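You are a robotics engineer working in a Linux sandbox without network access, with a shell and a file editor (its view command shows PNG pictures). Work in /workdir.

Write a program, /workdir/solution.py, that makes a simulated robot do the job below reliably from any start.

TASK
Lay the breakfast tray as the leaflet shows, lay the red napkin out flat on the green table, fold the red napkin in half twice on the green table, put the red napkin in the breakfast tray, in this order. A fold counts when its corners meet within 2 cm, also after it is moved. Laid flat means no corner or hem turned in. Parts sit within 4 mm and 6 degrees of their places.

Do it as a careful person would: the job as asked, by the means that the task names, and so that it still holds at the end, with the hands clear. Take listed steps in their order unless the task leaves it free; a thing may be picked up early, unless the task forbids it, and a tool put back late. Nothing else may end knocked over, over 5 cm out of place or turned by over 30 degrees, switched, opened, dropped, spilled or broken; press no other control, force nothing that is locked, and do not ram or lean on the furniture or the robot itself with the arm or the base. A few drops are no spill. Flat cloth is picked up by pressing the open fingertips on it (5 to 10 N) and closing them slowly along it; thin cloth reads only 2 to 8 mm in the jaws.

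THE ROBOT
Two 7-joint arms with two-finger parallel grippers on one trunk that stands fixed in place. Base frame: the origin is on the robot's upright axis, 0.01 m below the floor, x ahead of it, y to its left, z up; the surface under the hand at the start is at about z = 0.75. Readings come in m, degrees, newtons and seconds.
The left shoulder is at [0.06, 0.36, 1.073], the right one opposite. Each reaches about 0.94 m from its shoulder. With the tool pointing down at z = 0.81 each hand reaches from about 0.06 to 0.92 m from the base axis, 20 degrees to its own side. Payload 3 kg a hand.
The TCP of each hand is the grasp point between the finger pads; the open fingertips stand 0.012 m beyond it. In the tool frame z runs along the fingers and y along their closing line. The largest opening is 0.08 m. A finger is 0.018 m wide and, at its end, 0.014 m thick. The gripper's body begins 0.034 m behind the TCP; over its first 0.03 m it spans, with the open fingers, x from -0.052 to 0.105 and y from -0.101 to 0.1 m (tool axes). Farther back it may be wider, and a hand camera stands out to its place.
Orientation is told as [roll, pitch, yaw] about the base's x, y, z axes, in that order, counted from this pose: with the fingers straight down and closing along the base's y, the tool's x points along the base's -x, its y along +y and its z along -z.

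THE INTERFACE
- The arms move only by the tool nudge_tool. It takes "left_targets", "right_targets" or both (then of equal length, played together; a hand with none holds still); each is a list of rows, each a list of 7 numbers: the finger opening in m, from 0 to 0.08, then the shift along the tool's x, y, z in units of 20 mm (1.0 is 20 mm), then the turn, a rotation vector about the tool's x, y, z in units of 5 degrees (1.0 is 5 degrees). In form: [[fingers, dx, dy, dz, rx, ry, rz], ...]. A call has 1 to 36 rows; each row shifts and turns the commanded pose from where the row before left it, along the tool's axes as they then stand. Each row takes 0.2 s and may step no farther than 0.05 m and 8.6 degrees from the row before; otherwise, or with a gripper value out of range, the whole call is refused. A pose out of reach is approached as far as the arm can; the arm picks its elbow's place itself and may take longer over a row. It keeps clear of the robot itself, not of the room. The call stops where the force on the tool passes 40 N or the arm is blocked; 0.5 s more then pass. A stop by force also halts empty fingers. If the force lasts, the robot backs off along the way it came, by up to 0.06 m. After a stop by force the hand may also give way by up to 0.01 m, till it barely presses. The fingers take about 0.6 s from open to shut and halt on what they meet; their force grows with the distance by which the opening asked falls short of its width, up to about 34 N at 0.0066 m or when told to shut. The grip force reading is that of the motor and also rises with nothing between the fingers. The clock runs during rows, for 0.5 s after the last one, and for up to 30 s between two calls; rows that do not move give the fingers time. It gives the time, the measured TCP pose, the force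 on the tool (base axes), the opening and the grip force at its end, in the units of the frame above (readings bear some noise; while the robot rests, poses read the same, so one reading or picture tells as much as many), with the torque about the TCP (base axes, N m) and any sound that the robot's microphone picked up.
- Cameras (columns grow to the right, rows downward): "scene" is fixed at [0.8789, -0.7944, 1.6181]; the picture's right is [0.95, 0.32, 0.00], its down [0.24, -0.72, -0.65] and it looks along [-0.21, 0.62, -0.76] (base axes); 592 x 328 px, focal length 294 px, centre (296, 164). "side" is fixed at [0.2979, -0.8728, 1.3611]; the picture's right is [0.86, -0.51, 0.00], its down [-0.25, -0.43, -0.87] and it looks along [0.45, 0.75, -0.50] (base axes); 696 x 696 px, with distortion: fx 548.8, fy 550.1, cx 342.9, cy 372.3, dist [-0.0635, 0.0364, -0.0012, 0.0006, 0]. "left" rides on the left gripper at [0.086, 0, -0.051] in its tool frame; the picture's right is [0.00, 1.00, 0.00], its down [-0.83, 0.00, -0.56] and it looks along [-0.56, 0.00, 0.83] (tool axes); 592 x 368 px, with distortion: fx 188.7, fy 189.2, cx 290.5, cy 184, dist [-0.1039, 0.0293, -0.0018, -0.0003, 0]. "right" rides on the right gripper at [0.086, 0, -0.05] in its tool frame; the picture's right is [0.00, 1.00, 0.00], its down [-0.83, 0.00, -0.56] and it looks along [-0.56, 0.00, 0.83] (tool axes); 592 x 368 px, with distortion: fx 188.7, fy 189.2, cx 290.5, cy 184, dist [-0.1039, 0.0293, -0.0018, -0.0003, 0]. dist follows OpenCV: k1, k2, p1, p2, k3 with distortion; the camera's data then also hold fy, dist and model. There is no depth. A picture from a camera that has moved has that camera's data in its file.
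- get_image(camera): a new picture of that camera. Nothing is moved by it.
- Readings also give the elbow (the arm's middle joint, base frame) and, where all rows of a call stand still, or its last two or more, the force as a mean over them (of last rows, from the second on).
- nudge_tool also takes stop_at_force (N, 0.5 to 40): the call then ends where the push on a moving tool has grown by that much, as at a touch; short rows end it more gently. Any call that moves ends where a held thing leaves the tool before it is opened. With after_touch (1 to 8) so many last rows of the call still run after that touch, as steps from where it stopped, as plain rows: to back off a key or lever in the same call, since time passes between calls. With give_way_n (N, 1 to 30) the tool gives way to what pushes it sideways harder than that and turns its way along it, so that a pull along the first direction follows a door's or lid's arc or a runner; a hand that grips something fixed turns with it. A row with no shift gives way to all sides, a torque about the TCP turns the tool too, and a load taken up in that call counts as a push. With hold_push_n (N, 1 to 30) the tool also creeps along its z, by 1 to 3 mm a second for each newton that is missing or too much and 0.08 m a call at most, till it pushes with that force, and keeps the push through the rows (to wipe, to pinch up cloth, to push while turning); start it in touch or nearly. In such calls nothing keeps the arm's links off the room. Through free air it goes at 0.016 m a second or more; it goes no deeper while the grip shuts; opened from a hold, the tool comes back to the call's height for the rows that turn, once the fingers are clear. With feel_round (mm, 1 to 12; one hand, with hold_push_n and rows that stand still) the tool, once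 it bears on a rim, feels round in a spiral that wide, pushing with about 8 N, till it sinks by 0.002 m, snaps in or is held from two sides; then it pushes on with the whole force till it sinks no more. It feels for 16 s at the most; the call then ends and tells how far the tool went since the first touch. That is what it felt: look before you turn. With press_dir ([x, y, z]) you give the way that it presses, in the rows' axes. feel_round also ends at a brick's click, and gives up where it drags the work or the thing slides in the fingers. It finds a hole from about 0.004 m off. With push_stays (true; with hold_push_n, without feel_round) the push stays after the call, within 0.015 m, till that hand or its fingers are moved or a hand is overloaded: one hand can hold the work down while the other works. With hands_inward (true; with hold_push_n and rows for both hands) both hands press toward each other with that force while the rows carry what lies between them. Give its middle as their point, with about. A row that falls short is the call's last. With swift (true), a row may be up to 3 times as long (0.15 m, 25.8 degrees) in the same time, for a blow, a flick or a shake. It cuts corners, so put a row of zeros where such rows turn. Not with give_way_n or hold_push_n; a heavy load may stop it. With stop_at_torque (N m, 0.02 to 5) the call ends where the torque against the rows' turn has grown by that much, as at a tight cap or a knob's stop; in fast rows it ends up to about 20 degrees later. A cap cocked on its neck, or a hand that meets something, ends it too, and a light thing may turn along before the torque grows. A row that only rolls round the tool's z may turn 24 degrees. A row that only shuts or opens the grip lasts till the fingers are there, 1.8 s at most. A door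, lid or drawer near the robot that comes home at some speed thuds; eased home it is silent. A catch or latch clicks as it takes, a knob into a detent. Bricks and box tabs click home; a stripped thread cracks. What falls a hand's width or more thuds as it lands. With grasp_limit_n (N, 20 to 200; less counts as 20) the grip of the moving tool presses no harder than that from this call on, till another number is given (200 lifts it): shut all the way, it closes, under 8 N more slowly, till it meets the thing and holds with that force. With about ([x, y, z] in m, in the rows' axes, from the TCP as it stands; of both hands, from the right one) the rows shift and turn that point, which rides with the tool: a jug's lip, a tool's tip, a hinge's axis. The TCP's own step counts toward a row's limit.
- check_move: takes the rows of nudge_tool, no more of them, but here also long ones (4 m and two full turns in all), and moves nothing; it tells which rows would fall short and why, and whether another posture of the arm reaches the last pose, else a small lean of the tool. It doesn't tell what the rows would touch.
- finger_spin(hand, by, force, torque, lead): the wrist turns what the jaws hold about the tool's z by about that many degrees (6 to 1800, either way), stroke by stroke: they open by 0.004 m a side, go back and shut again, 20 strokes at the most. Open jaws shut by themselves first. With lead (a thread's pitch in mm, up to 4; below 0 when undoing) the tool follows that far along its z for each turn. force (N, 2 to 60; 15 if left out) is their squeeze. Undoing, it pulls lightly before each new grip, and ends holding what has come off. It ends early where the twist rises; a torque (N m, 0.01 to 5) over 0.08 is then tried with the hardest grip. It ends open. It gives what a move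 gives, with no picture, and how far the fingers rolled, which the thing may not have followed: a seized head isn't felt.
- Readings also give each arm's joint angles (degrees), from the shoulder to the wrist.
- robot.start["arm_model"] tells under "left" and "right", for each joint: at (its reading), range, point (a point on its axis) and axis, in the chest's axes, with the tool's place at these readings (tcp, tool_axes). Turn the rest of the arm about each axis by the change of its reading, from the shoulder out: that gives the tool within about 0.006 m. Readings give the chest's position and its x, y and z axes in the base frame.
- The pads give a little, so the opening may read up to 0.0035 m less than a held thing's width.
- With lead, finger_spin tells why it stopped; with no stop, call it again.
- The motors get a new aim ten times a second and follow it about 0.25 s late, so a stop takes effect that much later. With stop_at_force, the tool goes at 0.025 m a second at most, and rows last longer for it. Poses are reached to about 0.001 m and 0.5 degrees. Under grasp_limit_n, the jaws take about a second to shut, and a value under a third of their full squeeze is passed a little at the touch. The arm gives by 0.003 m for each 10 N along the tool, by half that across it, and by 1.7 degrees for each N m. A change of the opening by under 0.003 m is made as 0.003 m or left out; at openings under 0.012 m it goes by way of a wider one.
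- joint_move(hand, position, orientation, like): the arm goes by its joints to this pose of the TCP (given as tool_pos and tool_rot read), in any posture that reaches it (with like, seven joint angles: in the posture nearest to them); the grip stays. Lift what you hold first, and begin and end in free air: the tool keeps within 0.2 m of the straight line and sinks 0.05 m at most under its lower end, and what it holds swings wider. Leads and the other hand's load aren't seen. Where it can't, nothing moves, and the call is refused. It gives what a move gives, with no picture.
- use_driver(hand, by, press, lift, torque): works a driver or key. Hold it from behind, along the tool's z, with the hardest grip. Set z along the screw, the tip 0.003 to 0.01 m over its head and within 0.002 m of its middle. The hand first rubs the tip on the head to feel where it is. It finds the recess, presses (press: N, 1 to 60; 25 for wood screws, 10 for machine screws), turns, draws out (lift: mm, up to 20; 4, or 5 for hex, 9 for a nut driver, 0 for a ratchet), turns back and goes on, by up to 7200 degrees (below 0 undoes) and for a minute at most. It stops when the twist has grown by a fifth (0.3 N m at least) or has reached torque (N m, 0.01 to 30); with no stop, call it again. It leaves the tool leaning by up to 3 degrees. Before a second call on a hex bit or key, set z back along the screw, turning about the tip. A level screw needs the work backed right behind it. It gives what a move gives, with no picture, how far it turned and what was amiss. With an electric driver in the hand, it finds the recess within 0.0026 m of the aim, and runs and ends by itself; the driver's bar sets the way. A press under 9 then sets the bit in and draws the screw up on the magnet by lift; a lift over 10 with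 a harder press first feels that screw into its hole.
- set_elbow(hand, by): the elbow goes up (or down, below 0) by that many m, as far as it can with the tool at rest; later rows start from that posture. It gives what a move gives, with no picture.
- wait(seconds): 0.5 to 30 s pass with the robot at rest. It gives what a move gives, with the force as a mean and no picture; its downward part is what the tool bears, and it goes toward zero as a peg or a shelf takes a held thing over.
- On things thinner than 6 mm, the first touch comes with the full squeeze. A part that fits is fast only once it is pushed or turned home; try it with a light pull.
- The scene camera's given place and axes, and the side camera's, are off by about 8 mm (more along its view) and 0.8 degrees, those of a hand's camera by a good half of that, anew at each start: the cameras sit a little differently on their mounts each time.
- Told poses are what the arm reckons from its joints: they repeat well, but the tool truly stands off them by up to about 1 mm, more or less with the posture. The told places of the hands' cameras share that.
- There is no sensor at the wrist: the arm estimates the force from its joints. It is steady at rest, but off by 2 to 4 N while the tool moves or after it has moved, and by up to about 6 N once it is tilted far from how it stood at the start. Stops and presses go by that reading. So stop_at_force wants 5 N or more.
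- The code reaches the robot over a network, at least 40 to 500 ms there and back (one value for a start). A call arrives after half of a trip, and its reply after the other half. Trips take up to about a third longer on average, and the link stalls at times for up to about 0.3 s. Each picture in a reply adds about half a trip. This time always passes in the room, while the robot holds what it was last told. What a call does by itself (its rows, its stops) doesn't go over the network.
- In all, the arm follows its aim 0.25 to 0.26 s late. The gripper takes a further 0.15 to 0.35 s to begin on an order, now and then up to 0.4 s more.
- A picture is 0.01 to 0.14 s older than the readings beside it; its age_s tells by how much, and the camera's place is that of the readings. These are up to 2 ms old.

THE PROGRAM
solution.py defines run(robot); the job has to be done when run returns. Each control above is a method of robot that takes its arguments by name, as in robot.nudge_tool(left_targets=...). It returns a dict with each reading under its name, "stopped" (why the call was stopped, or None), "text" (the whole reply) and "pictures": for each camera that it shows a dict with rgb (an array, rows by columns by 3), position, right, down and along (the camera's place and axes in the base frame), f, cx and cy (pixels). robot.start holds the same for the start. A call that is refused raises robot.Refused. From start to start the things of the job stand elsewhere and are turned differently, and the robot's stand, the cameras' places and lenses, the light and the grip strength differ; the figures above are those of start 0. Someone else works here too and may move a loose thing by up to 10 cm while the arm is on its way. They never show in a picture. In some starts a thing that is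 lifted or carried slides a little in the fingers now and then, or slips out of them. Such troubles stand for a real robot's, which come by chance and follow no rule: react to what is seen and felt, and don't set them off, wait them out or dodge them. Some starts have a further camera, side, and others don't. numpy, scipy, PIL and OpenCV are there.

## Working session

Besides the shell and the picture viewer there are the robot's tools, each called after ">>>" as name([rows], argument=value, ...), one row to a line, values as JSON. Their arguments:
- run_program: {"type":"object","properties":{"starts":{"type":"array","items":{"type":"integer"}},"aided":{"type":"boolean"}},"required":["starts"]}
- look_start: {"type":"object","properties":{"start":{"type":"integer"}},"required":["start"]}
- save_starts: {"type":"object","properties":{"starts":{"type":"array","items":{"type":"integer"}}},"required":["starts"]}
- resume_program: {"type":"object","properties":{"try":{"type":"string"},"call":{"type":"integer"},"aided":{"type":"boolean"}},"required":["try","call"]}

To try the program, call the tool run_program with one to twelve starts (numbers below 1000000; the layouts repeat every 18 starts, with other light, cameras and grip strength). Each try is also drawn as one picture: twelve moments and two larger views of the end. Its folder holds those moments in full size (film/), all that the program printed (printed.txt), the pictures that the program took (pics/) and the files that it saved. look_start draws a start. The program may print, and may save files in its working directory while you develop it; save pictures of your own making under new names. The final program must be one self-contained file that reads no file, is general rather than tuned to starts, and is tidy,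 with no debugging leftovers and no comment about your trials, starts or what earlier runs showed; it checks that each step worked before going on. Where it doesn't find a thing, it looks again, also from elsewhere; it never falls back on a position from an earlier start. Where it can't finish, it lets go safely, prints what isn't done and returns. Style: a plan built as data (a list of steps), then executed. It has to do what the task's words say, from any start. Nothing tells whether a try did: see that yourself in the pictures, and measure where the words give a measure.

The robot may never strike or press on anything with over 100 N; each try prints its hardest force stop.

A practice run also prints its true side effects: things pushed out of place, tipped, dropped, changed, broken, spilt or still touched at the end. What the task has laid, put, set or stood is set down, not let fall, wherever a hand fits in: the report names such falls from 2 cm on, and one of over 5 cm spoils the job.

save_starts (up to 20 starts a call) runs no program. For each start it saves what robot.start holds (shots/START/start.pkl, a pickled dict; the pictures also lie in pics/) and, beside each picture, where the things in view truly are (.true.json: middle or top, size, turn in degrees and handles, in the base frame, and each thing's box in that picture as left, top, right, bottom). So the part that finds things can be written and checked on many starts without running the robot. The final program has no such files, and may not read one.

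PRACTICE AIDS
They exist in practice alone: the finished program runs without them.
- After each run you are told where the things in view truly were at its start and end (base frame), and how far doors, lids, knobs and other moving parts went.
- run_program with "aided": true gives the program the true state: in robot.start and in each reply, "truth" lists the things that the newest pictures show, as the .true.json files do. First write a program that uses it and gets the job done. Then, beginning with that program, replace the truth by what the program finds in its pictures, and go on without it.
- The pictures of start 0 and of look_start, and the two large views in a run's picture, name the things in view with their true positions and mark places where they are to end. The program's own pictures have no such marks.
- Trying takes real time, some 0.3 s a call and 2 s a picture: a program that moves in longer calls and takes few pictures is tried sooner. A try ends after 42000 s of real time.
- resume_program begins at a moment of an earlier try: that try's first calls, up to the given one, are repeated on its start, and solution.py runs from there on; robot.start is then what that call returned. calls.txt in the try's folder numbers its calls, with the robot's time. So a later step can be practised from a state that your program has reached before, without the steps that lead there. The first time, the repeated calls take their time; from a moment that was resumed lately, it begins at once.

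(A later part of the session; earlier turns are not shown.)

```bash
cd /workdir && cat src/80_cloth.py src/30_view.py
```

```text
# ---------------------------------------------------------------- seeing the napkin

NAPKIN, DIAGONAL = 0.368, 0.52
EDGE_STEP = 0.002
SQUARE_ENOUGH = 0.3

# A corner's sides are the directions in which the outline leaves it: onward and backward.
# Its squareness, from 0 to 1, is how much it looks like one of the napkin's own corners lying flat.
Corner = namedtuple("Corner", "point sides squareness")
# A quadrangle's corners are front left, back left, back right and front right; each side follows its corner.
# Its tips are the outline's farthest points toward them. The outline strays that far from its sides,
# and by its bluntness from its corners.
Quadrangle = namedtuple("Quadrangle", "corners sides tips stray bluntness")


def line_through(points):
    middle = points.mean(axis=0)
    direction = np.linalg.svd(points - middle, full_matrices=False)[2][0]
    return middle, direction * np.sign(direction @ (points[-1] - points[0]))


def crossing(first, second):
    """Where two lines meet, each a point and a direction."""
    (a, along_a), (b, along_b) = first, second
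    return a + along_a * np.linalg.lstsq(np.c_[along_a, -along_b], b - a, rcond=None)[0][0]


class Sheet:
    """The napkin's outline as it shows from above."""

    def __init__(self, bench, views, height=0.0):
        surface = shifted(bench.table, [0, 0, height + 0.002, 0, 0, 0])
        self.views = views
        self.chart = chart = Chart(views, surface, bench.table_half + 0.05, 0.002)
        red = chart.opened(chart.closest["red"] & ~chart.bare, 0.002)
        blurred = chart.closest["wood"] & (chart.distance_to(chart.bare) < 0.007) & (chart.distance_to(red) < 0.007)
        cloth = (red | blurred) & (bench.within_edges(chart.points) > -0.004)
        found = patches(ndimage.binary_fill_holes(~chart.opened(~cloth, 0.004)))
        if not found or found[0].sum() * chart.cell ** 2 < 0.05 * NAPKIN ** 2:
            raise Setback("the napkin is not in view")
        self.mask = found[0]
        self.openness = self.mask.sum() * (chart.cell / NAPKIN) ** 2
        self.middle = at_height(chart.points[self.mask].mean(axis=0), bench.top)
        self.edge = self.sharpened(self.traced())
        self.depth = chart.depth_in(self.mask)
        shade = np.log(chart.rgb[..., 0] + 10)
        self.creases = abs(cv2.GaussianBlur(shade, (0, 0), 1) - cv2.GaussianBlur(shade, (0, 0), 2))
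        angles = angle_between(*(np.roll(self.edge, k, axis=0) - self.edge for k in (14, -14)))
        peaks = (angles == ndimage.minimum_filter1d(angles, 21, mode="wrap")) & (angles < 150)
        corners = [self.corner_at(k) for k in np.flatnonzero(peaks)]
        self.corners = [c for c in corners if np.cross(*c.sides)[2] > 0]

    def traced(self):
        """Evenly spaced points counter-clockwise round the mask."""
        cells = cv2.findContours(self.mask.astype(np.uint8), cv2.RETR_EXTERNAL, cv2.CHAIN_APPROX_NONE)[0][0]
        loop = ndimage.gaussian_filter1d(self.chart.point(cells[:, 0, ::-1]), 1, axis=0, mode="wrap")
        run = np.r_[0, np.cumsum(norm(np.diff(loop, axis=0)))]
        return np.array([np.interp(np.arange(0, run[-1], EDGE_STEP), run, c) for c in loop.T]).T

    def sharpened(self, edge):
        """The outline moved to where the colour is midway between the napkin's and that of the ground."""
        out = np.cross(unit(np.roll(edge, -2, axis=0) - np.roll(edge, 2, axis=0)), UP)
        across = edge[:, None] + out[:, None] * np.linspace(-0.0075, 0.0075, 16)[:, None]
        r, g, _ = sample(self.chart.rgb, self.chart.cells(across)[..., ::-1]).T
        redness = (r - g) / (r + g + 10)
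        share = np.clip((redness - redness[-1] + 0.005) / (abs(redness[0] - redness[-1]) + 0.01), 0, 1)
        return edge + out * 0.016 * (share.mean(axis=0)[:, None] - 0.5)

    def corner_at(self, k):
        """The corner at this point of the outline, judged near its tip and, as that may be bent, farther off."""
        near = (norm(self.chart.points - self.edge[k]) < 0.08) & (self.depth > 0.009)
        roughness = max(np.percentile(self.creases[near], 95) - 0.015, 0) if near.any() else 0.1
        readings = []
        for first, last, trust in ((4, 24, 1.0), (18, 42, 0.75)):
            runs = [self.edge[(k + way * np.arange(first, last)) % len(self.edge)] for way in (1, -1)]
            lines = [line_through(run) for run in runs]
            meeting, sides = crossing(*lines), np.array([along for _, along in lines])
            waviness = max(norm(np.cross(run - middle, along)).max() for run, (middle, along) in zip(runs, lines))
            flaws = [(angle_between(*sides) - 90) / 18, norm(meeting - self.edge[k]) / (first * EDGE_STEP),
                     waviness / 0.006, roughness / 0.025]
            squareness = trust * np.exp(-norm(flaws) ** 2)
            if squareness > SQUARE_ENOUGH or not readings:
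                readings.append(Corner(meeting if squareness > SQUARE_ENOUGH else self.edge[k], sides, squareness))
        return max(readings, key=lambda corner: corner.squareness)

    def quadrangle(self, facing):
        """The four-sided figure closest to the outline, with its front about toward this heading."""
        rough, _ = self.chart.rectangle(self.mask)
        rough = level_frame(rough[:3, 3], wrapped(bearing(rough[:, 0]), facing, 90))
        tips = [(placed(inverse(rough), self.edge) @ heading(way)).argmax() for way in (45, 135, 225, 315)]
        starts, ends, strays = [], [], []
        for first, last in zip(tips, np.roll(tips, -1)):
            side = np.roll(self.edge, -first, axis=0)[8:max((last - first) % len(self.edge) - 8, 12)]
            middle, along = line_through(side)
            out = np.cross(along, UP)
            offsets = (side - middle) @ out
            starts.append((middle + out * np.median(offsets[:20]), along))
            ends.append((middle + out * np.median(offsets[-20:]), along))
            strays.append(abs(offsets).max())
        corners = np.array([crossing(starts[k], ends[k - 1]) for k in range(4)])
        return Quadrangle(corners, norm(np.roll(corners, -1, axis=0) - corners), self.edge[tips], max(strays),
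                          cdist(corners, self.edge).min(axis=1))

    def pinch_site(self, point, yaw, gap):
        """The place nearest to the point where both open fingertips stand on the cloth, or None."""
        sites = point + square_of_shifts(0.09, 0.002)
        footprint = box((-0.011, 0.011), (-gap / 2 - 0.013, gap / 2 + 0.013), (0, 0), 0.05)[::2]
        depths = self.chart.read(self.depth, sites[:, None] + placed(level_frame([0, 0, 0], yaw), footprint))
        sites = sites[depths.min(axis=1) > 0.003]
        return sites[norm(sites - point).argmin()] if len(sites) else None


def is_flat(sheet, leeway=0.003):
    """Whether the napkin lies at its full size, with straight hems and no corner turned in.

    A corner that curls up still covers its place in a slanting view, and looks less blunt than it is.
    """
    corners, sides, _, stray, bluntness = sheet.quadrangle(0)
    spans = (sides[:2] + sides[2:]) / 2
    curls_up = sheet.chart.read(sheet.chart.count["red"], corners + 0.006 * unit(sheet.middle - corners)) > 0
    flaws = [NAPKIN - 0.002 - spans.mean(), NAPKIN - 0.005 - spans.min(), stray - 0.009,
             *bluntness - np.where(curls_up, 0.008, 0.0105)]
    return max(flaws) < leeway


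def find_napkin(bench):
    for standpoints in STANDPOINTS:
        views = bench.look_around(standpoints)
        with suppress(Setback):
            return Sheet(bench, views).middle
    raise Setback("the napkin is nowhere to be seen")


def look_at_napkin(bench):
    """Look down from both sides on where the napkin was last; if it isn't there, find it and look again."""
    arms = bench.arms
    arms.gap.update(dict.fromkeys(HANDS, OPEN))
    yaw = bearing(bench.table[:, 0])
    for _ in range(3):
        expected = find_napkin(bench) if bench.napkin is None else bench.napkin
        bench.napkin = None
        arms.raise_elbows()
        above = np.r_[np.clip(expected[:2], (0.4, -0.13), (0.66, 0.16)), bench.top + 0.36]
        bench.travel({hand: bench.reaching(hand, above + 0.19 * side * heading(yaw + 90), yaw - 90 * side)
                      for hand, side in SIDE.items()})
        sheet = Sheet(bench, [arms.look(hand) for hand in HANDS])
        bench.napkin = sheet.middle
        if norm(sheet.middle - expected) < 0.12:
            return sheet
    raise Setback("the napkin does not stay where it is")


# ---------------------------------------------------------------- pictures

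class Mount:
    """Where a hand's camera is said to sit in the tool's frame, and how far off that it is."""

    def __init__(self, told):
        self.told, self.error = told, np.zeros(6)


def camera_frame(picture):
    axes = np.array([picture["right"], picture["down"], picture["along"]], float).T
    return frame(Rotation.from_matrix(axes).as_matrix(), picture["position"])


def sample(image, pixels):
    """The image's values at these (column, row) places, interpolated."""
    flat = np.clip(pixels, -9, 9999).astype(np.float32).reshape(-1, 2)
    grid = np.resize(flat, (len(flat) // 512 + 1, 512, 2))
    values = cv2.remap(image, grid, None, cv2.INTER_LINEAR, borderMode=cv2.BORDER_REPLICATE)
    return values.reshape(-1, *image.shape[2:])[:len(flat)].reshape(pixels.shape[:-1] + image.shape[2:])


class View:
    """One picture with its camera, its edges and its colours."""

    def __init__(self, picture, mount=None, gap=OPEN):
        self.rgb = np.asarray(picture["rgb"], np.float32)
        self.told, self.mount, self.gap = camera_frame(picture), mount, gap
        self.focal = np.array([picture["f"], picture.get("fy", picture["f"])], float)
        self.centre = np.array([picture["cx"], picture["cy"]], float) - 0.5
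        self.dist = np.array(picture.get("dist", np.zeros(5)), float)
        self.find_colours()
        self.settle()

    @cached_property
    def slopes(self):
        r, g, b = cv2.split(np.log(cv2.GaussianBlur(self.rgb, (0, 0), 0.8) + 15))
        tones = cv2.merge([(r + g + b) / 3, 2 * (r - g), 2 * (b - g)])
        return [cv2.Sobel(tones, cv2.CV_32F, dx, 1 - dx, scale=0.125) for dx in (1, 0)]

    def find_colours(self):
        """A mask for each colour. Tints are counted from the table's green, which takes out the cast."""
        r, g, b = cv2.split(np.log(cv2.GaussianBlur(self.rgb, (0, 0), 0.7) + 4))
        table = (g - r > 0.1) & (g - b > 0.15)
        usual = [np.median(c[table]) for c in (r - g, b - g)] if table.sum() > 500 else [-0.24, -0.3]
        red, blue = r - g - np.float32(usual[0]), b - g - np.float32(usual[1])
        green = (red < 0.2) & (abs(blue) < 0.19) & (red + blue < 0.28) & (r < np.log(235))
        levels = np.clip(100 + 500 * red * green, 0, 255).astype(np.uint8)
        redder = red - (cv2.medianBlur(levels, 61) - 100.0) / 500 > 0.09
        cloth = (red > 0.5) & (blue > 0.14 - 0.6 * np.maximum(red - 0.8, 0))
        masks = {"green": green, "red": cloth,
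                 "foreign": (redder | ~green) & ~cloth,
                 "blue": (blue > 0.15) & (red < blue - 0.05),
                 "gold": (red > 0.2) & (blue < -0.4),
                 "wood": (red > 0.45) & (blue < 0.14) & ~cloth,
                 "white": redder & (red < 0.6) & (blue > -0.15) & (blue < red + 0.05) | (g > np.log(250))}
        self.masks = {name: mask * np.uint8(255) for name, mask in masks.items()}

    def settle(self):
        """Take up the mount's present error: place the camera and mask the hand in its picture."""
        self.frame = self.told
        self.clear = np.zeros(self.rgb.shape[:2], np.float32)
        self.clear[3:-3, 3:-3] = 1
        if self.mount:
            self.frame = self.told @ shifted(np.eye(4), self.mount.error)
            self.tool = self.told @ inverse(self.mount.told)
            half = self.gap / 2
            pad = box((-0.0095, 0.0095), (half, half + 0.014), (-0.007, FINGERTIP))
            shank = np.vstack([box((-0.01, 0.01), (half + 0.008, half + 0.016), (-0.007, -0.005)),
                               box((-0.011, 0.011), (half + 0.004, half + 0.028), (-0.04, -0.028))])
            shapes = [points * [1, side, 1] for points in (pad, shank) for side in (1, -1)]
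            shapes += [box((-0.014, 0.014), (y, y + 0.02), (-0.06, -0.034)) for y in np.arange(-0.11, 0.1, 0.02)]
            for points in shapes:
                self.ignore(placed(self.tool, points))
        self.eye = self.frame[:3, 3]

    def ignore(self, points):
        """Mask what lies behind the convex thing that these points span."""
        hull = cv2.convexHull(np.round(self.project(points)).astype(np.int32))
        cv2.fillConvexPoly(self.clear, hull, 0)
        cv2.polylines(self.clear, [hull], True, 0, 4)

    def pixels(self, points):
        """Where points given in the camera's own frame show."""
        depth = np.maximum(points[..., 2], 1e-3)
        x, y = points[..., 0] / depth, points[..., 1] / depth
        k1, k2, p1, p2, k3 = self.dist
        r = np.minimum(x * x + y * y, 9.0)
        scale = 1 + r * (k1 + r * (k2 + r * k3))
        return np.stack([x * scale + 2 * p1 * x * y + p2 * (r + 2 * x * x),
                         y * scale + 2 * p2 * x * y + p1 * (r + 2 * y * y)], -1) * self.focal + self.centre

    def project(self, points):
        return self.pixels(placed(inverse(self.frame), points))

    def shows(self, pixels):
        return sample(self.clear, pixels) > 0.99

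    def colours(self, points):
        """For each colour, which of the points show in it; under "seen", which show at all."""
        pixels = self.project(points)
        seen = self.shows(pixels)
        return {"seen": seen, **{name: seen & (sample(mask, pixels) > 127) for name, mask in self.masks.items()}}

    def trace(self, points, tangents):
        """Pixels and outward normals of an outline given in the camera's frame."""
        pixels = self.pixels(points)
        along = unit(self.pixels(points + 0.0005 * tangents) - pixels)
        return pixels, np.stack([-along[..., 1], along[..., 0]], -1)

    def support(self, shape, where, shifts=np.zeros((1, 3))):
        """How much of the shape's outline lies on edges, and how much of it shows, for each shift."""
        outline = shape(placed(inverse(where), self.eye))
        to_camera = inverse(self.frame)
        points = placed(to_camera, placed(where, outline.points) + shifts[:, None])
        pixels, out = self.trace(points, outline.tangents @ (to_camera @ where)[:3, :3].T)
        gx, gy = (sample(slope, pixels) for slope in self.slopes)
        across = norm(gx * out[..., :1] + gy * out[..., 1:])
        along = norm(gx * out[..., 1:] - gy * out[..., :1])
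        shown = self.shows(pixels) & (sample(self.masks["red"], pixels - 2.5 * out) < 128)
        strength = np.maximum(across - 2 * along, 0) / (across + 0.04)
        return (strength * shown).mean(axis=1), shown.mean(axis=1)

    def match(self, outline, to_camera, reach):
        """The strongest edge within reach pixels of each outline point: place, normal and weight."""
        pixels, out = self.trace(placed(to_camera, outline.points), outline.tangents @ to_camera[:3, :3].T)
        steps = np.arange(-reach - 3, reach + 3.01, 0.5)
        line = pixels[:, None] + out[:, None] * steps[:, None]
        sideways = out[:, None, ::-1] * [1, -1]
        profile = np.mean([sample(self.rgb, line + k * sideways) for k in (-1.5, -0.5, 0.5, 1.5)], axis=0)
        slope, relative = (2 * ndimage.gaussian_filter1d(p, 1.5, axis=1, order=1)[:, 5:-5]
                           for p in (profile, 80 * np.log(profile + 25)))
        strength = np.where(outline.cues.any(axis=1)[:, None], np.sum(slope * outline.cues[:, None], -1),
                            norm(relative))
        rows, k = np.arange(len(pixels)), strength[:, 1:-1].argmax(axis=1) + 1
        before, peak, after = (strength[rows, k + i] for i in (-1, 0, 1))
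        found = (peak > np.maximum(before, after)) & (peak > 1.5)
        offset = steps[5:-5][k] + found * 0.25 * (before - after) / np.minimum(before - 2 * peak + after, -1e-6)
        return pixels + out * offset[:, None], out, found * np.minimum(peak / 6, 1)


def support(views, shape, where, shifts=np.zeros((1, 3))):
    """The share of the shape's outline that lies on edges in these views, for each shift."""
    on_edges, shown = np.sum([view.support(shape, where, shifts) for view in views], axis=0)
    return on_edges / np.maximum(shown, 0.6)


def fit(terms, spread, reaches):
    """The numbers, each about its spread from zero, that bring outlines onto the pictures' edges.

    A term is (view, shape, to_camera), where to_camera(numbers) is the shape's frame in the camera's.
    """
    spread = np.asarray(spread, float)
    numbers = np.zeros(len(spread))
    for reach in reaches:
        matches = []
        for view, shape, to_camera in terms:
            where = to_camera(numbers * spread)
            outline = shape(inverse(where)[:3, 3])
            edges, out, weight = view.match(outline, where, reach)
            use = (weight > 0) & (view.shows(edges) | (shape is pad_outline))
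            matches.append((view, to_camera, outline.points[use], edges[use], out[use] * weight[use, None]))
        soft = max(reach / 6, 0.5)

        def misses(x):
            miss = np.concatenate([np.sum((view.pixels(placed(to_camera(x * spread), points)) - edges) * out, 1)
                                   for view, to_camera, points, edges, out in matches])
            return np.r_[np.sign(miss) * soft * np.sqrt(np.log1p((miss / soft) ** 2)), x]

        numbers = least_squares(misses, numbers, ftol=1e-4, xtol=1e-4, max_nfev=15).x
    return numbers * spread


def refined(views, shape, where, spread, reaches=(3, 2)):
    """The frame near where in which the shape fits the views best."""
    terms = [(view, shape, lambda x, back=inverse(view.frame): back @ shifted(where, x)) for view in views]
    return shifted(where, fit(terms, spread, reaches))
```

```bash
cd /workdir && cat dev/ft.py dev/e25.py dev/r6.py dev/e20.py dev/e26.py; cat t37.py; cat g9.py; cat g8.py
```

```text
CUR = [FIRST_FOLD]
EFS = {}
def EF(b):
    k = (id(b.chart), CUR[0].width)
    if k not in EFS: EFS[k] = folding_place(b, CUR[0])
    return EFS[k]
def mm(f, p): return (placed(inverse(f), p)[..., :2] * 1e3).round().astype(int).tolist()
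trace('slide_on_table', lambda r, b, s, m: ('T0', r, round(bearing(m[:, 0])), inframe(EF(b)), rel()))
trace('bring_to_edge', lambda r, b, f, *a: ('T1', mm(EF(b), r), inframe(EF(b)), rel(), EF(b)[:3, 3].round(3).tolist()), lambda b, f, *a: CUR.__setitem__(0, f))
def bites(b):
    out = []
    for h in HANDS:
        o = placed(inverse(tool_frame(b.arms.measured(h))), own()); x, y, z = o[norm(o).argmin()] * 1e3; out.append([round(x), round(y * SIDE[h]), round(12 - z)])
    return out
PICS = [(4,)]
def pair(b, off=0):
    for c in HANDS: zoom(b, c, np.s_[190:315, int(215 - off * SIDE[c]):int(365 - off * SIDE[c])])
_glide = Arms.glide
def _glide2(a, paths, g):
    _glide(a, paths, g); b = BENCH[-1]; _glide2.k += 1
    if _glide2.k in PICS[0] or g == 0:
        pair(b, g * 1e3); log('T2', _glide2.k, 'r%d' % a.aim['left'][3], inframe(EF(b)), gaps(b), (bites(b), joints(b)) if g == 0 else '')
Arms.glide = _glide2
FL = {}
def _planned(r, *a): FL.update(r); _glide2.k = 0; return 'T1 lean', [round(f.lean) for f in r.values()], tuple(a[2])
trace('plan_flips', _planned)
_jaws = Arms.jaws
def _jaws2(a, g, *x, **k):
    b = BENCH[-1]
    if g.get('left') == .016: pair(b); log('T3', inframe(EF(b)), gaps(b), mm(EF(b), [f.far for f in FL.values()]), bites(b), joints(b))
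    _jaws(a, g, *x, **k)
Arms.jaws = _jaws2
def _folded(r, b, f): pair(b, 60); return 'T4', inframe(EF(b)), rel()
trace('fold_napkin', _folded)
_judge = judge_fold
def judge_fold(b, sheet, fold):
    ok = False
    try: _judge(b, sheet, fold); ok = True
    finally:
        q = sheet.quadrangle(b.facing + 90); log('T5 CHECK', 1 + (fold.width < NAPKIN), ok, (q.sides * 1e3).round().astype(int), round(q.stray * 1e3), (q.bluntness * 1e3).round().astype(int), mm(EF(b), q.corners), rel())
_swing = Arms.swing
def _swing2(a, h, p, j):
    n = Spy.me.n; _swing(a, h, p, j)
    if n == Spy.me.n: log('  ! swing refused', h, j)
Arms.swing = _swing2
def _smoothed(r, b, s, f): b.robot.get_image(camera='left'); return 'T8', np.round(np.array(r) * 1e3, 1).tolist(), inframe(EF(b)), rel(), [b.arms.force(h).round().tolist() for h in HANDS]
trace('smooth_corners', _smoothed)
def pair(b, off=0): pass
_bd = Lift.bear_down
def _bd2(l):
    _bd(l)
    if all(p.gap == 0 for p in l.pinches.values()): log('bear', [round(float(l.arms.measured(h)[2] - l.bench.top - FINGERTIP) * 1e3, 1) for h in l.pinches])
Lift.bear_down = _bd2
_put0 = put_napkin_in_tray
def put_napkin_in_tray(b):
    _put0(b)
    y = bearing(b.tray[:, 0]); c = placed(by_the_bed(b), [-.092, -.092, 0])
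    b.travel({'right': pose(at_height(c, b.top + .05) + .06 * heading(y), y)}, .1); b.robot.get_image(camera='right'); log('CLOSE')
    b.arms.go('right', raised(b.arms.aim['right'], .15))
import resource
_judge6 = judge_fold
def judge_fold(b, sheet, fold):
    try: _judge6(b, sheet, fold)
    except Undone:
        if not (len(sheet.views) == 1 or sorted(rel())[1 if fold.width == NAPKIN else 5] <= 20): raise
_put = put_napkin_in_tray
def put_napkin_in_tray(b):
    _put(b); log('T9 CYCLE', rel(), inframe(b.tray)); log('RSS', resource.getrusage(0).ru_maxrss // 1000); raise Undone('again')
trace('slide_packet', lambda r, b, p, *g: ('T6', inframe(g[-1]), rel()))
trace('draw_over_rim', lambda r, b, s, g: ('T7', inframe(g), rel()))
trace('pull_taut', lambda r, b, e, l: (r, round(1e3 * l), rel()))
trace('turn_on_table', lambda r, b, s, t: ('TWIST', r, round(t)))
trace('hang_by_one_corner', before=lambda b, s: '')
trace('spread_napkin', lambda r, b: ('FLAT', nap(b)))
trace('hang_by_two_corners', before=lambda b, l, lane, d, taut: 'HANG2 %s %d' % ('calm' if taut else 'slack', round(lane[3])))
LIMIT = 2900
time_limit(LIMIT); retrace()
_fh = free_hands
def free_hands(b):
    _fh(b)
    if Spy.me.t > LIMIT + 50 or os.path.exists('/workdir/dev/STOP'): raise TimeUp
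run = spied(run)
def _restore(b):
    D = pickle.load(open('/workdir/runs/034_start7/data.pkl', 'rb'))
    for h in HANDS: b.arms.mount[h].error = D['mount'][h][1]
    b.table, b.table_half, b.tray = D['table'], D['half'], D['tray']
    for part, place in [s.arguments for s in ALL[1:6]]: b.parts[part] = seat(b, part, place); b.laid.add(part)
    b.map_table(b.look_around(STANDPOINTS[0])); b.facing = bearing(b.table[:, 0])
ALL = PLAN[:]
def spread_napkin(b): raise TimeUp
PLAN[:] = [Step('restore', _restore, (), 1)] + PLAN[8:] + [Step('end', spread_napkin, (), 1)]
V = {}
def shear(f):
    o = placed(inverse(f), own()) * 1e3
    return (o[[0, 1, 2]] - o[3]).round().astype(int).tolist(), o[3].round().astype(int).tolist()
def draw_over_rim(bench, sheet, entered):
    L = lambda s: log('T7', s, shear(entered), gaps(bench)[1])
    TL = V.get('tip', .021)
    way = bearing(entered[:, 0])
    edge = placed(inverse(entered), sheet.edge)
    along = edge[:, 0].max() - TL
    across = edge[edge[:, 0] > along - 0.01, 1]
    site = at_height(placed(entered, [along, (across.min() + across.max()) / 2, 0]), bench.top + FINGERTIP)
    lift = Lift(bench, {"right": Pinch(pose(site, way + 180), OPEN)}, way)
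    lift.get_ready(ELBOW_OUT); L('before')
    lift.take(Lift.nip); L('nipped'); zoom(bench, 'right', np.s_[150:330, 185:401])
    end = np.r_[placed(entered, [PACKET_REACH - TL - 0.005, 0, 0])[:2], TRAY_FLOOR + 0.022, way]
    left = norm((end - lift.place)[:2]); H = V.get('high', .065)
    for p in [behind(end, k * left, h) for k, h in V['path']] + [end]:
        lift.lead(p, speed=V.get('v', .05)); L('led')
    zoom(bench, 'right', np.s_[150:330, 185:401])
    lift.check()
    bench.arms.jaws({"right": OPEN}, 4); L('open'); zoom(bench, 'right', np.s_[150:330, 185:401])
    lift.rise()
def _test(b):
    V.update(variant())
    waiting = by_the_bed(b, -TRAY_HALF[1] - 0.04 - PACKET_REACH, -0.01); b.facing = bearing(waiting[:, 0]) + 45
    draw_over_rim(b, Sheet(b, look_down(b, waiting)), by_the_bed(b, -0.01, -0.01))
    sheet = Sheet(b, look_down(b, by_the_bed(b)), TRAY_FLOOR)
    packet = packet_frame(b, sheet); goal = by_the_bed(b, turn=45); turn = bearing((goal @ inverse(packet))[:, 0])
    slide_packet(b, packet, packet @ level_frame([0, 0, 0], 0.7 * turn), goal); log('T9', shear(goal), rel())
PLAN[:] = [PLAN[0], Step('t', _test, (), 1), PLAN[-1]]
Lift.bear_down = _bd
"""t37.py RUN: close-ups of the open corner in the tray"""
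import sys,pickle,glob,re,json,numpy as np,cv2
ims=[]; out=[]
for d in sorted(glob.glob(f'runs/{sys.argv[1]}_start*')):
    D=pickle.load(open(d+'/data.pkl','rb')); files={}
    for f in glob.glob(d+'/pics/*_right.json'): files[tuple(np.round(json.load(open(f))['position'],4))]=f[:-4]+'png'
    for n in re.findall(r'\[(\d+) \d+s\] CLOSE',open(d+'/log.txt').read()):
        P=D['pics'][int(n)]; f=d+f'/pics/{int(n):03d}_right.png'
        im=cv2.imread(f)
        if im is None: im=cv2.imread(files[min(files,key=lambda k:np.linalg.norm(np.array(k)-P['position']))])
        o=np.array(P['truth']['red napkin']['own_corners'])
        R=np.array([P['right'],P['down'],P['along']]); K=np.array([[P['f'],0,P['cx']],[0,P.get('fy',P['f']),P['cy']],[0,0,1]])
        uv=cv2.projectPoints((o-P['position'])@R.T,np.zeros(3),np.zeros(3),K,np.array(P['dist'],float))[0][:,0]
        c=uv.mean(0).astype(int)+[15,-15]; s=3; r=62
        im=cv2.copyMakeBorder(im,0,100,0,0,0).astype(np.float32)
        crop=im[c[1]-r:c[1]+r,c[0]-r:c[0]+r]; red=crop[...,2]; m=red>1.9*crop[...,1]; crop[m]=np.clip((red[m]/np.median(red[m])-1)*450+150,0,255)[:,None]
        crop=cv2.resize(crop,None,fx=s,fy=s,interpolation=cv2.INTER_CUBIC).clip(0,255).astype(np.uint8)
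        for p,z in zip(uv,o[:,2].argsort().argsort()): cv2.circle(crop,tuple(((p-c+r+.5)*s).astype(int)),3,[(255,0,0),(0,200,0),(0,255,255),(0,0,255)][z],-1)
        cv2.putText(crop,d.split('start')[1]+' %d'%(1e3*np.linalg.norm(o[:,None]-o,axis=-1).max()),(5,20),0,.7,(255,255,255),2); ims.append(crop)
while len(ims)%4: ims.append(ims[0]*0)
cv2.imwrite('pics/a.png',np.vstack([np.hstack(ims[i:i+4]) for i in range(0,len(ims),4)]))
"""g9.py RUNS: corners of layers 2-4 against layer 1 in the frame of fold 2, on the table and in the tray, with the checks"""
import re,glob,sys,numpy as np
A=[];B=[];F=[]
for run in sys.argv[1:]:
  for f in sorted(glob.glob(f'runs/{run}_start*/log.txt')):
    st=f.split('start')[1].split('/')[0]; chk=[]
    for l in open(f):
        m=re.match(r'\[(\d+) (\d+)s\] (.*)',l)
        if not m: continue
        n,t,x=m.groups(); arr=lambda:np.array(eval(x[x.index('[['):x.index(']]')+2]))
        if x.startswith("bring_to_edge ('T1'"):
            o=np.array(eval(x[14:])[2]); near=np.flatnonzero(o[:,0]<100)
            if len(near)!=2: continue
            if abs(o[near[0],1]-o[near[1],1])>100: n1=set(near); k=1
            else: n2=set(near); k=2; L=[(set(range(4))-n1-n2).pop(),(n1-n2).pop(),(n1&n2).pop(),(n2-n1).pop()]
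        elif x.startswith("fold_napkin ('T4'") or "('T8'" in x: o4=arr()
        elif 'T5 CHECK' in x:
            chk.append(x[11:x.index('[[')])
            if 'CHECK 1' in x:
                i=np.argsort(-o4[:,1]); F.append([(o4[a]-o4[b])*(1 if a in n1 else -1) for a,b in (i[:2],i[2:])])
        elif x.startswith('T9') or "'T9" in x:
            o=arr()*[-1,1,1]; o=o[:,[1,0,2]] if 0 else o
            o=np.c_[arr()[:,1],-arr()[:,0],arr()[:,2]]
            a=o4[L[1:]]-o4[L[0]]; b=o[L[1:]]-o[L[0]]; A.append(a); B.append(b)
            print(st,n,str(a.tolist()).replace(' ',''),str(b.tolist()).replace(' ',''),int(np.linalg.norm(o[:,None]-o,axis=-1).max()),chk[-1])
A,B=np.array(A),np.array(B)
for n,M in (('F1',np.array(F)),('table',A),('tray',B),('change',B-A)): print(n,np.median(M,0).tolist(),M.mean(0).round(1).tolist(),M.std(0).round(1).tolist())
"""g8.py RUN: per cycle: fold error before/after smoothing, probe, verdicts, final"""
import re,glob,sys,numpy as np
for f in sorted(glob.glob(f'runs/{sys.argv[1]}_start*/log.txt')):
    st=f.split('start')[1].split('/')[0]; S=[]; k=0
    def flush():
        if S: print(st,' '.join(S))
        S.clear()
    for l in open(f):
        m=re.match(r'\[(\d+) (\d+)s\] (.*)',l)
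        if not m: continue
        n,t,x=m.groups(); arr=lambda:np.array(eval(x[x.index('[['):x.index(']]')+2]))
        def err(o):
            d=np.linalg.norm(o[:,None]-o,axis=-1)
            if d.max()<150: return '%d/z%d'%(d.max(),o[:,2].max())
            i=np.argsort(-o[:,1]); return '%d/z%d,%d/z%d'%(d[i[0],i[1]],o[i[:2],2].max(),d[i[2],i[3]],o[i[2:],2].max())
        if "('FLAT'" in x: flush(); o=arr(); S.append(f'{n}@{t}'+('+' if np.cross(o[1]-o[0],o[2]-o[1])[2]>0 else '-')); k=0
        elif x.startswith("bring_to_edge ('T1'"): k+=1
        elif x.startswith("fold_napkin ('T4'"): S.append(f'| x{k} '+err(arr())); k=0
        elif "('T8'" in x: d=eval(x[x.index('('):]); S.append('> '+err(np.array(d[2]))+' p'+str(d[1]).replace(' ',''))
        elif 'T5 CHECK' in x: S.append('ok' if 'True' in x else 'NO')
        elif x.startswith("slide_packet"): d=eval(x[x.index('('):]); S.append('s%d'%max(d[2]))
        elif x.startswith('T9'): S.append('END')
        elif 'PRINT' in x and 'flat' not in x and 'again' not in x[-6:]: S.append('<'+x.split(': ')[-1][-22:]+'>')
    flush()
```

```bash
cd /workdir && python3 t37.py 153 && python3 g9.py 153 | cut -c1-200 && sed -n 1,90p src/40_world.py
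```

```text
126 652 [[-4,0,1],[4,-6,8],[3,-1,9]] [[-6,0,1],[1,-7,7],[-3,-6,7]] 11 False [189 179 169 191] 4 [5 2 5 7] 
126 885 [[-4,1,1],[-8,-1,3],[-5,4,5]] [[-3,0,1],[-12,-12,6],[-17,-11,7]] 21 False [191 175 183 199] 6 [ 3  2  3 13] 
126 1260 [[2,-7,1],[3,2,2],[-2,4,2]] [[1,-7,2],[1,-6,4],[-6,-5,4]] 8 False [184 181 182 195] 3 [3 1 3 9] 
127 850 [[7,7,1],[15,11,6],[1,9,4]] [[5,4,1],[8,5,8],[-9,1,4]] 17 False [193 185 173 189] 2 [3 1 2 1] 
127 1318 [[1,1,2],[7,2,3],[5,2,12]] [[-1,0,3],[4,1,4],[1,0,13]] 13 True [188 185 188 185] 2 [1 1 1 4] 
129 617 [[2,-10,1],[9,2,1],[3,6,1]] [[1,-13,-1],[6,-2,1],[0,1,0]] 14 True [186 191 192 187] 2 [2 1 1 1] 
129 1248 [[-3,0,2],[1,1,7],[-6,2,6]] [[-3,0,1],[-1,-4,5],[-12,-2,4]] 12 True [187 185 179 188] 2 [4 2 4 2] 
131 670 [[7,-5,1],[5,-2,2],[3,-1,7]] [[4,-4,1],[-3,-4,2],[-11,-4,8]] 16 True [187 181 181 187] 3 [5 2 3 4] 
134 504 [[-3,8,3],[8,4,3],[2,5,4]] [[-3,6,3],[5,4,4],[-4,2,4]] 9 True [189 177 181 186] 4 [5 1 1 2] 
135 1171 [[6,-2,1],[9,0,1],[1,5,10]] [[2,-2,0],[6,-1,1],[-2,2,11]] 13 True [190 179 188 187] 4 [5 1 2 5] 
137 1255 [[8,-6,2],[-14,-12,4],[-4,-1,8]] [[7,-8,4],[-20,-22,5],[-11,-12,11]] 30 True [189 182 184 193] 4 [9 2 1 7] 
139 774 [[-1,0,1],[6,-2,0],[1,3,1]] [[-2,-1,1],[1,-10,1],[-8,-5,4]] 10 True [185 182 185 191] 2 [5 1 1 5] 
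142 520 [[3,4,1],[-1,9,1],[0,8,2]] [[1,1,1],[-4,5,1],[-5,4,2]] 6 True [186 185 182 192] 4 [7 1 3 3] 
142 853 [[-1,4,1],[2,9,6],[-8,8,4]] [[-2,1,1],[-1,4,7],[-11,4,5]] 12 True [186 183 183 191] 5 [2 1 1 2] 
142 1360 [[4,6,1],[24,7,3],[25,4,9]] [[0,4,1],[18,5,4],[18,4,9]] 20 True [193 183 177 192] 3 [4 1 1 6] 
143 780 [[3,-4,1],[7,9,4],[-3,10,3]] [[1,-5,1],[4,7,5],[-7,8,4]] 15 True [185 182 188 191] 3 [1 2 1 4] 
F1 [[-1.0, -3.0, 2.0], [1.0, 1.0, 3.0]] [[-2.9, -4.1, 4.3], [1.9, 1.7, 4.1]] [[9.1, 5.5, 5.0], [6.3, 5.6, 4.3]]
table [[2.0, 0.0, 1.0], [5.5, 2.0, 3.0], [1.0, 4.0, 4.5]] [[1.7, -0.2, 1.3], [4.8, 2.1, 3.4], [1.0, 4.2, 5.4]] [[3.9, 5.1, 0.6], [8.3, 5.9, 2.3], [7.2, 3.4, 3.3]]
tray [[0.5, 0.0, 1.0], [1.0, -1.5, 4.0], [-6.5, 0.5, 4.5]] [[0.1, -1.5, 1.3], [0.8, -2.3, 4.1], [-5.4, -1.2, 6.1]] [[3.3, 4.8, 1.2], [8.2, 7.6, 2.2], [7.6, 5.4, 3.5]]
change [[-1.5, -1.0, 0.0], [-3.0, -4.0, 1.0], [-6.0, -4.0, 1.0]] [[-1.6, -1.3, 0.0], [-4.0, -4.4, 0.7], [-6.4, -5.4, 0.6]] [[1.3, 1.3, 0.9], [1.8, 3.3, 1.2], [3.2, 3.8, 1.5]]
# ---------------------------------------------------------------- finding things

class Chart:
    """A level grid of cells with, for each colour, the number of views that show it there."""

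    def __init__(self, views, where, half, cell):
        self.frame, self.half, self.cell = where, np.asarray(half, float), cell
        cells = np.indices(np.round(2 * self.half / cell).astype(int) + 1)
        self.points = self.point(np.moveaxis(cells, 0, -1))
        colours = [view.colours(self.points) for view in views]
        self.count = {name: np.sum([c[name] for c in colours], axis=0, dtype=np.int16) for name in colours[0]}
        self.bare = self.count["green"] > 0
        self.covered = ~self.bare & (self.count["seen"] > 0)
        nearest = np.argmin([np.where(c["seen"], norm(self.points - view.eye), np.inf)
                             for c, view in zip(colours, views)], axis=0)
        self.closest = {name: np.choose(nearest, [c[name] for c in colours]) for name in colours[0]}
        self.rgb = np.choose(nearest[..., None], [sample(view.rgb, view.project(self.points)) for view in views])
        self.cloth = self.covered & (2 * self.count["red"] > self.count["seen"])

    def point(self, cells):
        flat = np.asarray(cells, float) * self.cell - self.half
        return placed(self.frame, np.concatenate([flat, np.zeros_like(flat[..., :1])], -1))

    def cells(self, points):
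        return (placed(inverse(self.frame), points)[..., :2] + self.half) / self.cell

    def read(self, layer, points, outside=0):
        cells = np.round(self.cells(points)).astype(int)
        inside = np.clip(cells, 0, np.array(layer.shape) - 1)
        return np.where((inside == cells).all(-1), layer[inside[..., 0], inside[..., 1]], outside)

    def distance_to(self, mask):
        return ndimage.distance_transform_edt(~mask) * self.cell if mask.any() else np.ones(mask.shape)

    def depth_in(self, mask):
        """How far each cell lies inside the mask; below zero, outside."""
        return self.distance_to(~mask) - self.distance_to(mask)

    def opened(self, mask, radius):
        """The mask without whatever is narrower than twice the radius."""
        return mask & (self.distance_to(self.distance_to(~mask) > radius) <= radius + self.cell)

    def rectangle(self, mask):
        """The smallest rectangle round the mask: its frame, x along the short side, and half sizes."""
        corners = self.point(cv2.boxPoints(cv2.minAreaRect(np.argwhere(mask).astype(np.float32))))
        short, long = sorted(np.diff(corners[:3], axis=0), key=norm)
        return level_frame(corners.mean(axis=0), wrapped(bearing(short), 0, 180)), norm([short, long]) / 2


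def patches(mask):
    """The connected patches of a mask, the largest first."""
    labels, _ = ndimage.label(mask)
    sizes = np.bincount(labels.ravel())[1:]
    return [labels == k + 1 for k in np.argsort(-sizes)[:24]]


def square_of_shifts(reach, step):
    ticks = np.arange(-reach, reach + step / 2, step)
    return np.array(list(product(ticks, ticks, [0.0])))


def best_shift(views, shape, where, shifts):
    scores = support(views, shape, where, shifts)
    return scores.max(), shifted(where, np.r_[shifts[scores.argmax()], 0, 0, 0])


MOUNT_SPREAD = [0.006] * 3 + [0.5] * 3


def pad_term(view, error):
    return view, pad_outline, lambda x: inverse(view.mount.told @ shifted(np.eye(4), error(x)))


def calibrate_on_pads(views):
    """Find how far a hand's camera sits off its told place from where it shows the open fingers."""
    mount, outline = views[0].mount, pad_outline(None)
    errors = box(*[(-0.016, 0.016)] * 3, 0.0013)
    back = inverse(mount.told)
    pixels, out = views[0].trace(placed(back, outline.points) - errors[:, None], outline.tangents @ back[:3, :3].T)
    light = np.log(np.max([view.rgb.mean(axis=2) for view in views], axis=0) + 10)
    contrast = np.minimum(sample(light, pixels + 2.5 * out) - sample(light, pixels - 2.5 * out), 0.5)
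    rough = np.r_[errors[contrast.mean(axis=1).argmax()], 0, 0, 0]
    mount.error = rough + fit([pad_term(view, lambda x: rough + x) for view in views], MOUNT_SPREAD, (4, 2))
    for view in views:
        view.settle()


def calibrate_on_tray(views, tray):
    """Refine both cameras' mounts and the tray's frame together; gives the latter."""
    mounts = list({id(view.mount): view.mount for view in views}.values())[ WARN:0@0.030] global loadsave.cpp:275 findDecoder imread_('runs/153_start126/pics/651_right.png'): can't open/read file: check file path/integrity
[ WARN:0@0.052] global loadsave.cpp:275 findDecoder imread_('runs/153_start126/pics/884_right.png'): can't open/read file: check file path/integrity
[ WARN:0@0.060] global loadsave.cpp:275 findDecoder imread_('runs/153_start126/pics/1259_right.png'): can't open/read file: check file path/integrity
[ WARN:0@0.093] global loadsave.cpp:275 findDecoder imread_('runs/153_start127/pics/849_right.png'): can't open/read file: check file path/integrity
[ WARN:0@0.103] global loadsave.cpp:275 findDecoder imread_('runs/153_start127/pics/1317_right.png'): can't open/read file: check file path/integrity
[ WARN:0@0.138] global loadsave.cpp:275 findDecoder imread_('runs/153_start129/pics/616_right.png'): can't open/read file: check file path/integrity
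[ WARN:0@0.145] global loadsave.cpp:275 findDecoder imread_('runs/153_start129/pics/1247_right.png'): can't open/read file: check file path/integrity
[ WARN:0@0.180] global loadsave.cpp:275 findDecoder imread_('runs/153_start131/pics/669_right.png'): can't open/read file: check file path/integrity
[ WARN:0@0.244] global loadsave.cpp:275 findDecoder imread_('runs/153_start135/pics/1170_right.png'): can't open/read file: check file path/integrity
[ WARN:0@0.296] global loadsave.cpp:275 findDecoder imread_('runs/153_start137/pics/1254_right.png'): can't open/read file: check file path/integrity
[ WARN:0@0.330] global loadsave.cpp:275 findDecoder imread_('runs/153_start139/pics/773_right.png'): can't open/read file: check file path/integrity
[ WARN:0@0.368] global loadsave.cpp:275 findDecoder imread_('runs/153_start142/pics/519_right.png'): can't open/read file: check file path/integrity
[ WARN:0@0.376] global loadsave.cpp:275 findDecoder imread_('runs/153_start142/pics/852_right.png'): can't open/read file: check file path/integrity
[ WARN:0@0.383] global loadsave.cpp:275 findDecoder imread_('runs/153_start142/pics/1359_right.png'): can't open/read file: check file path/integrity
[ WARN:0@0.423] global loadsave.cpp:275 findDecoder imread_('runs/153_start143/pics/779_right.png'): can't open/read file: check file path/integrity
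```

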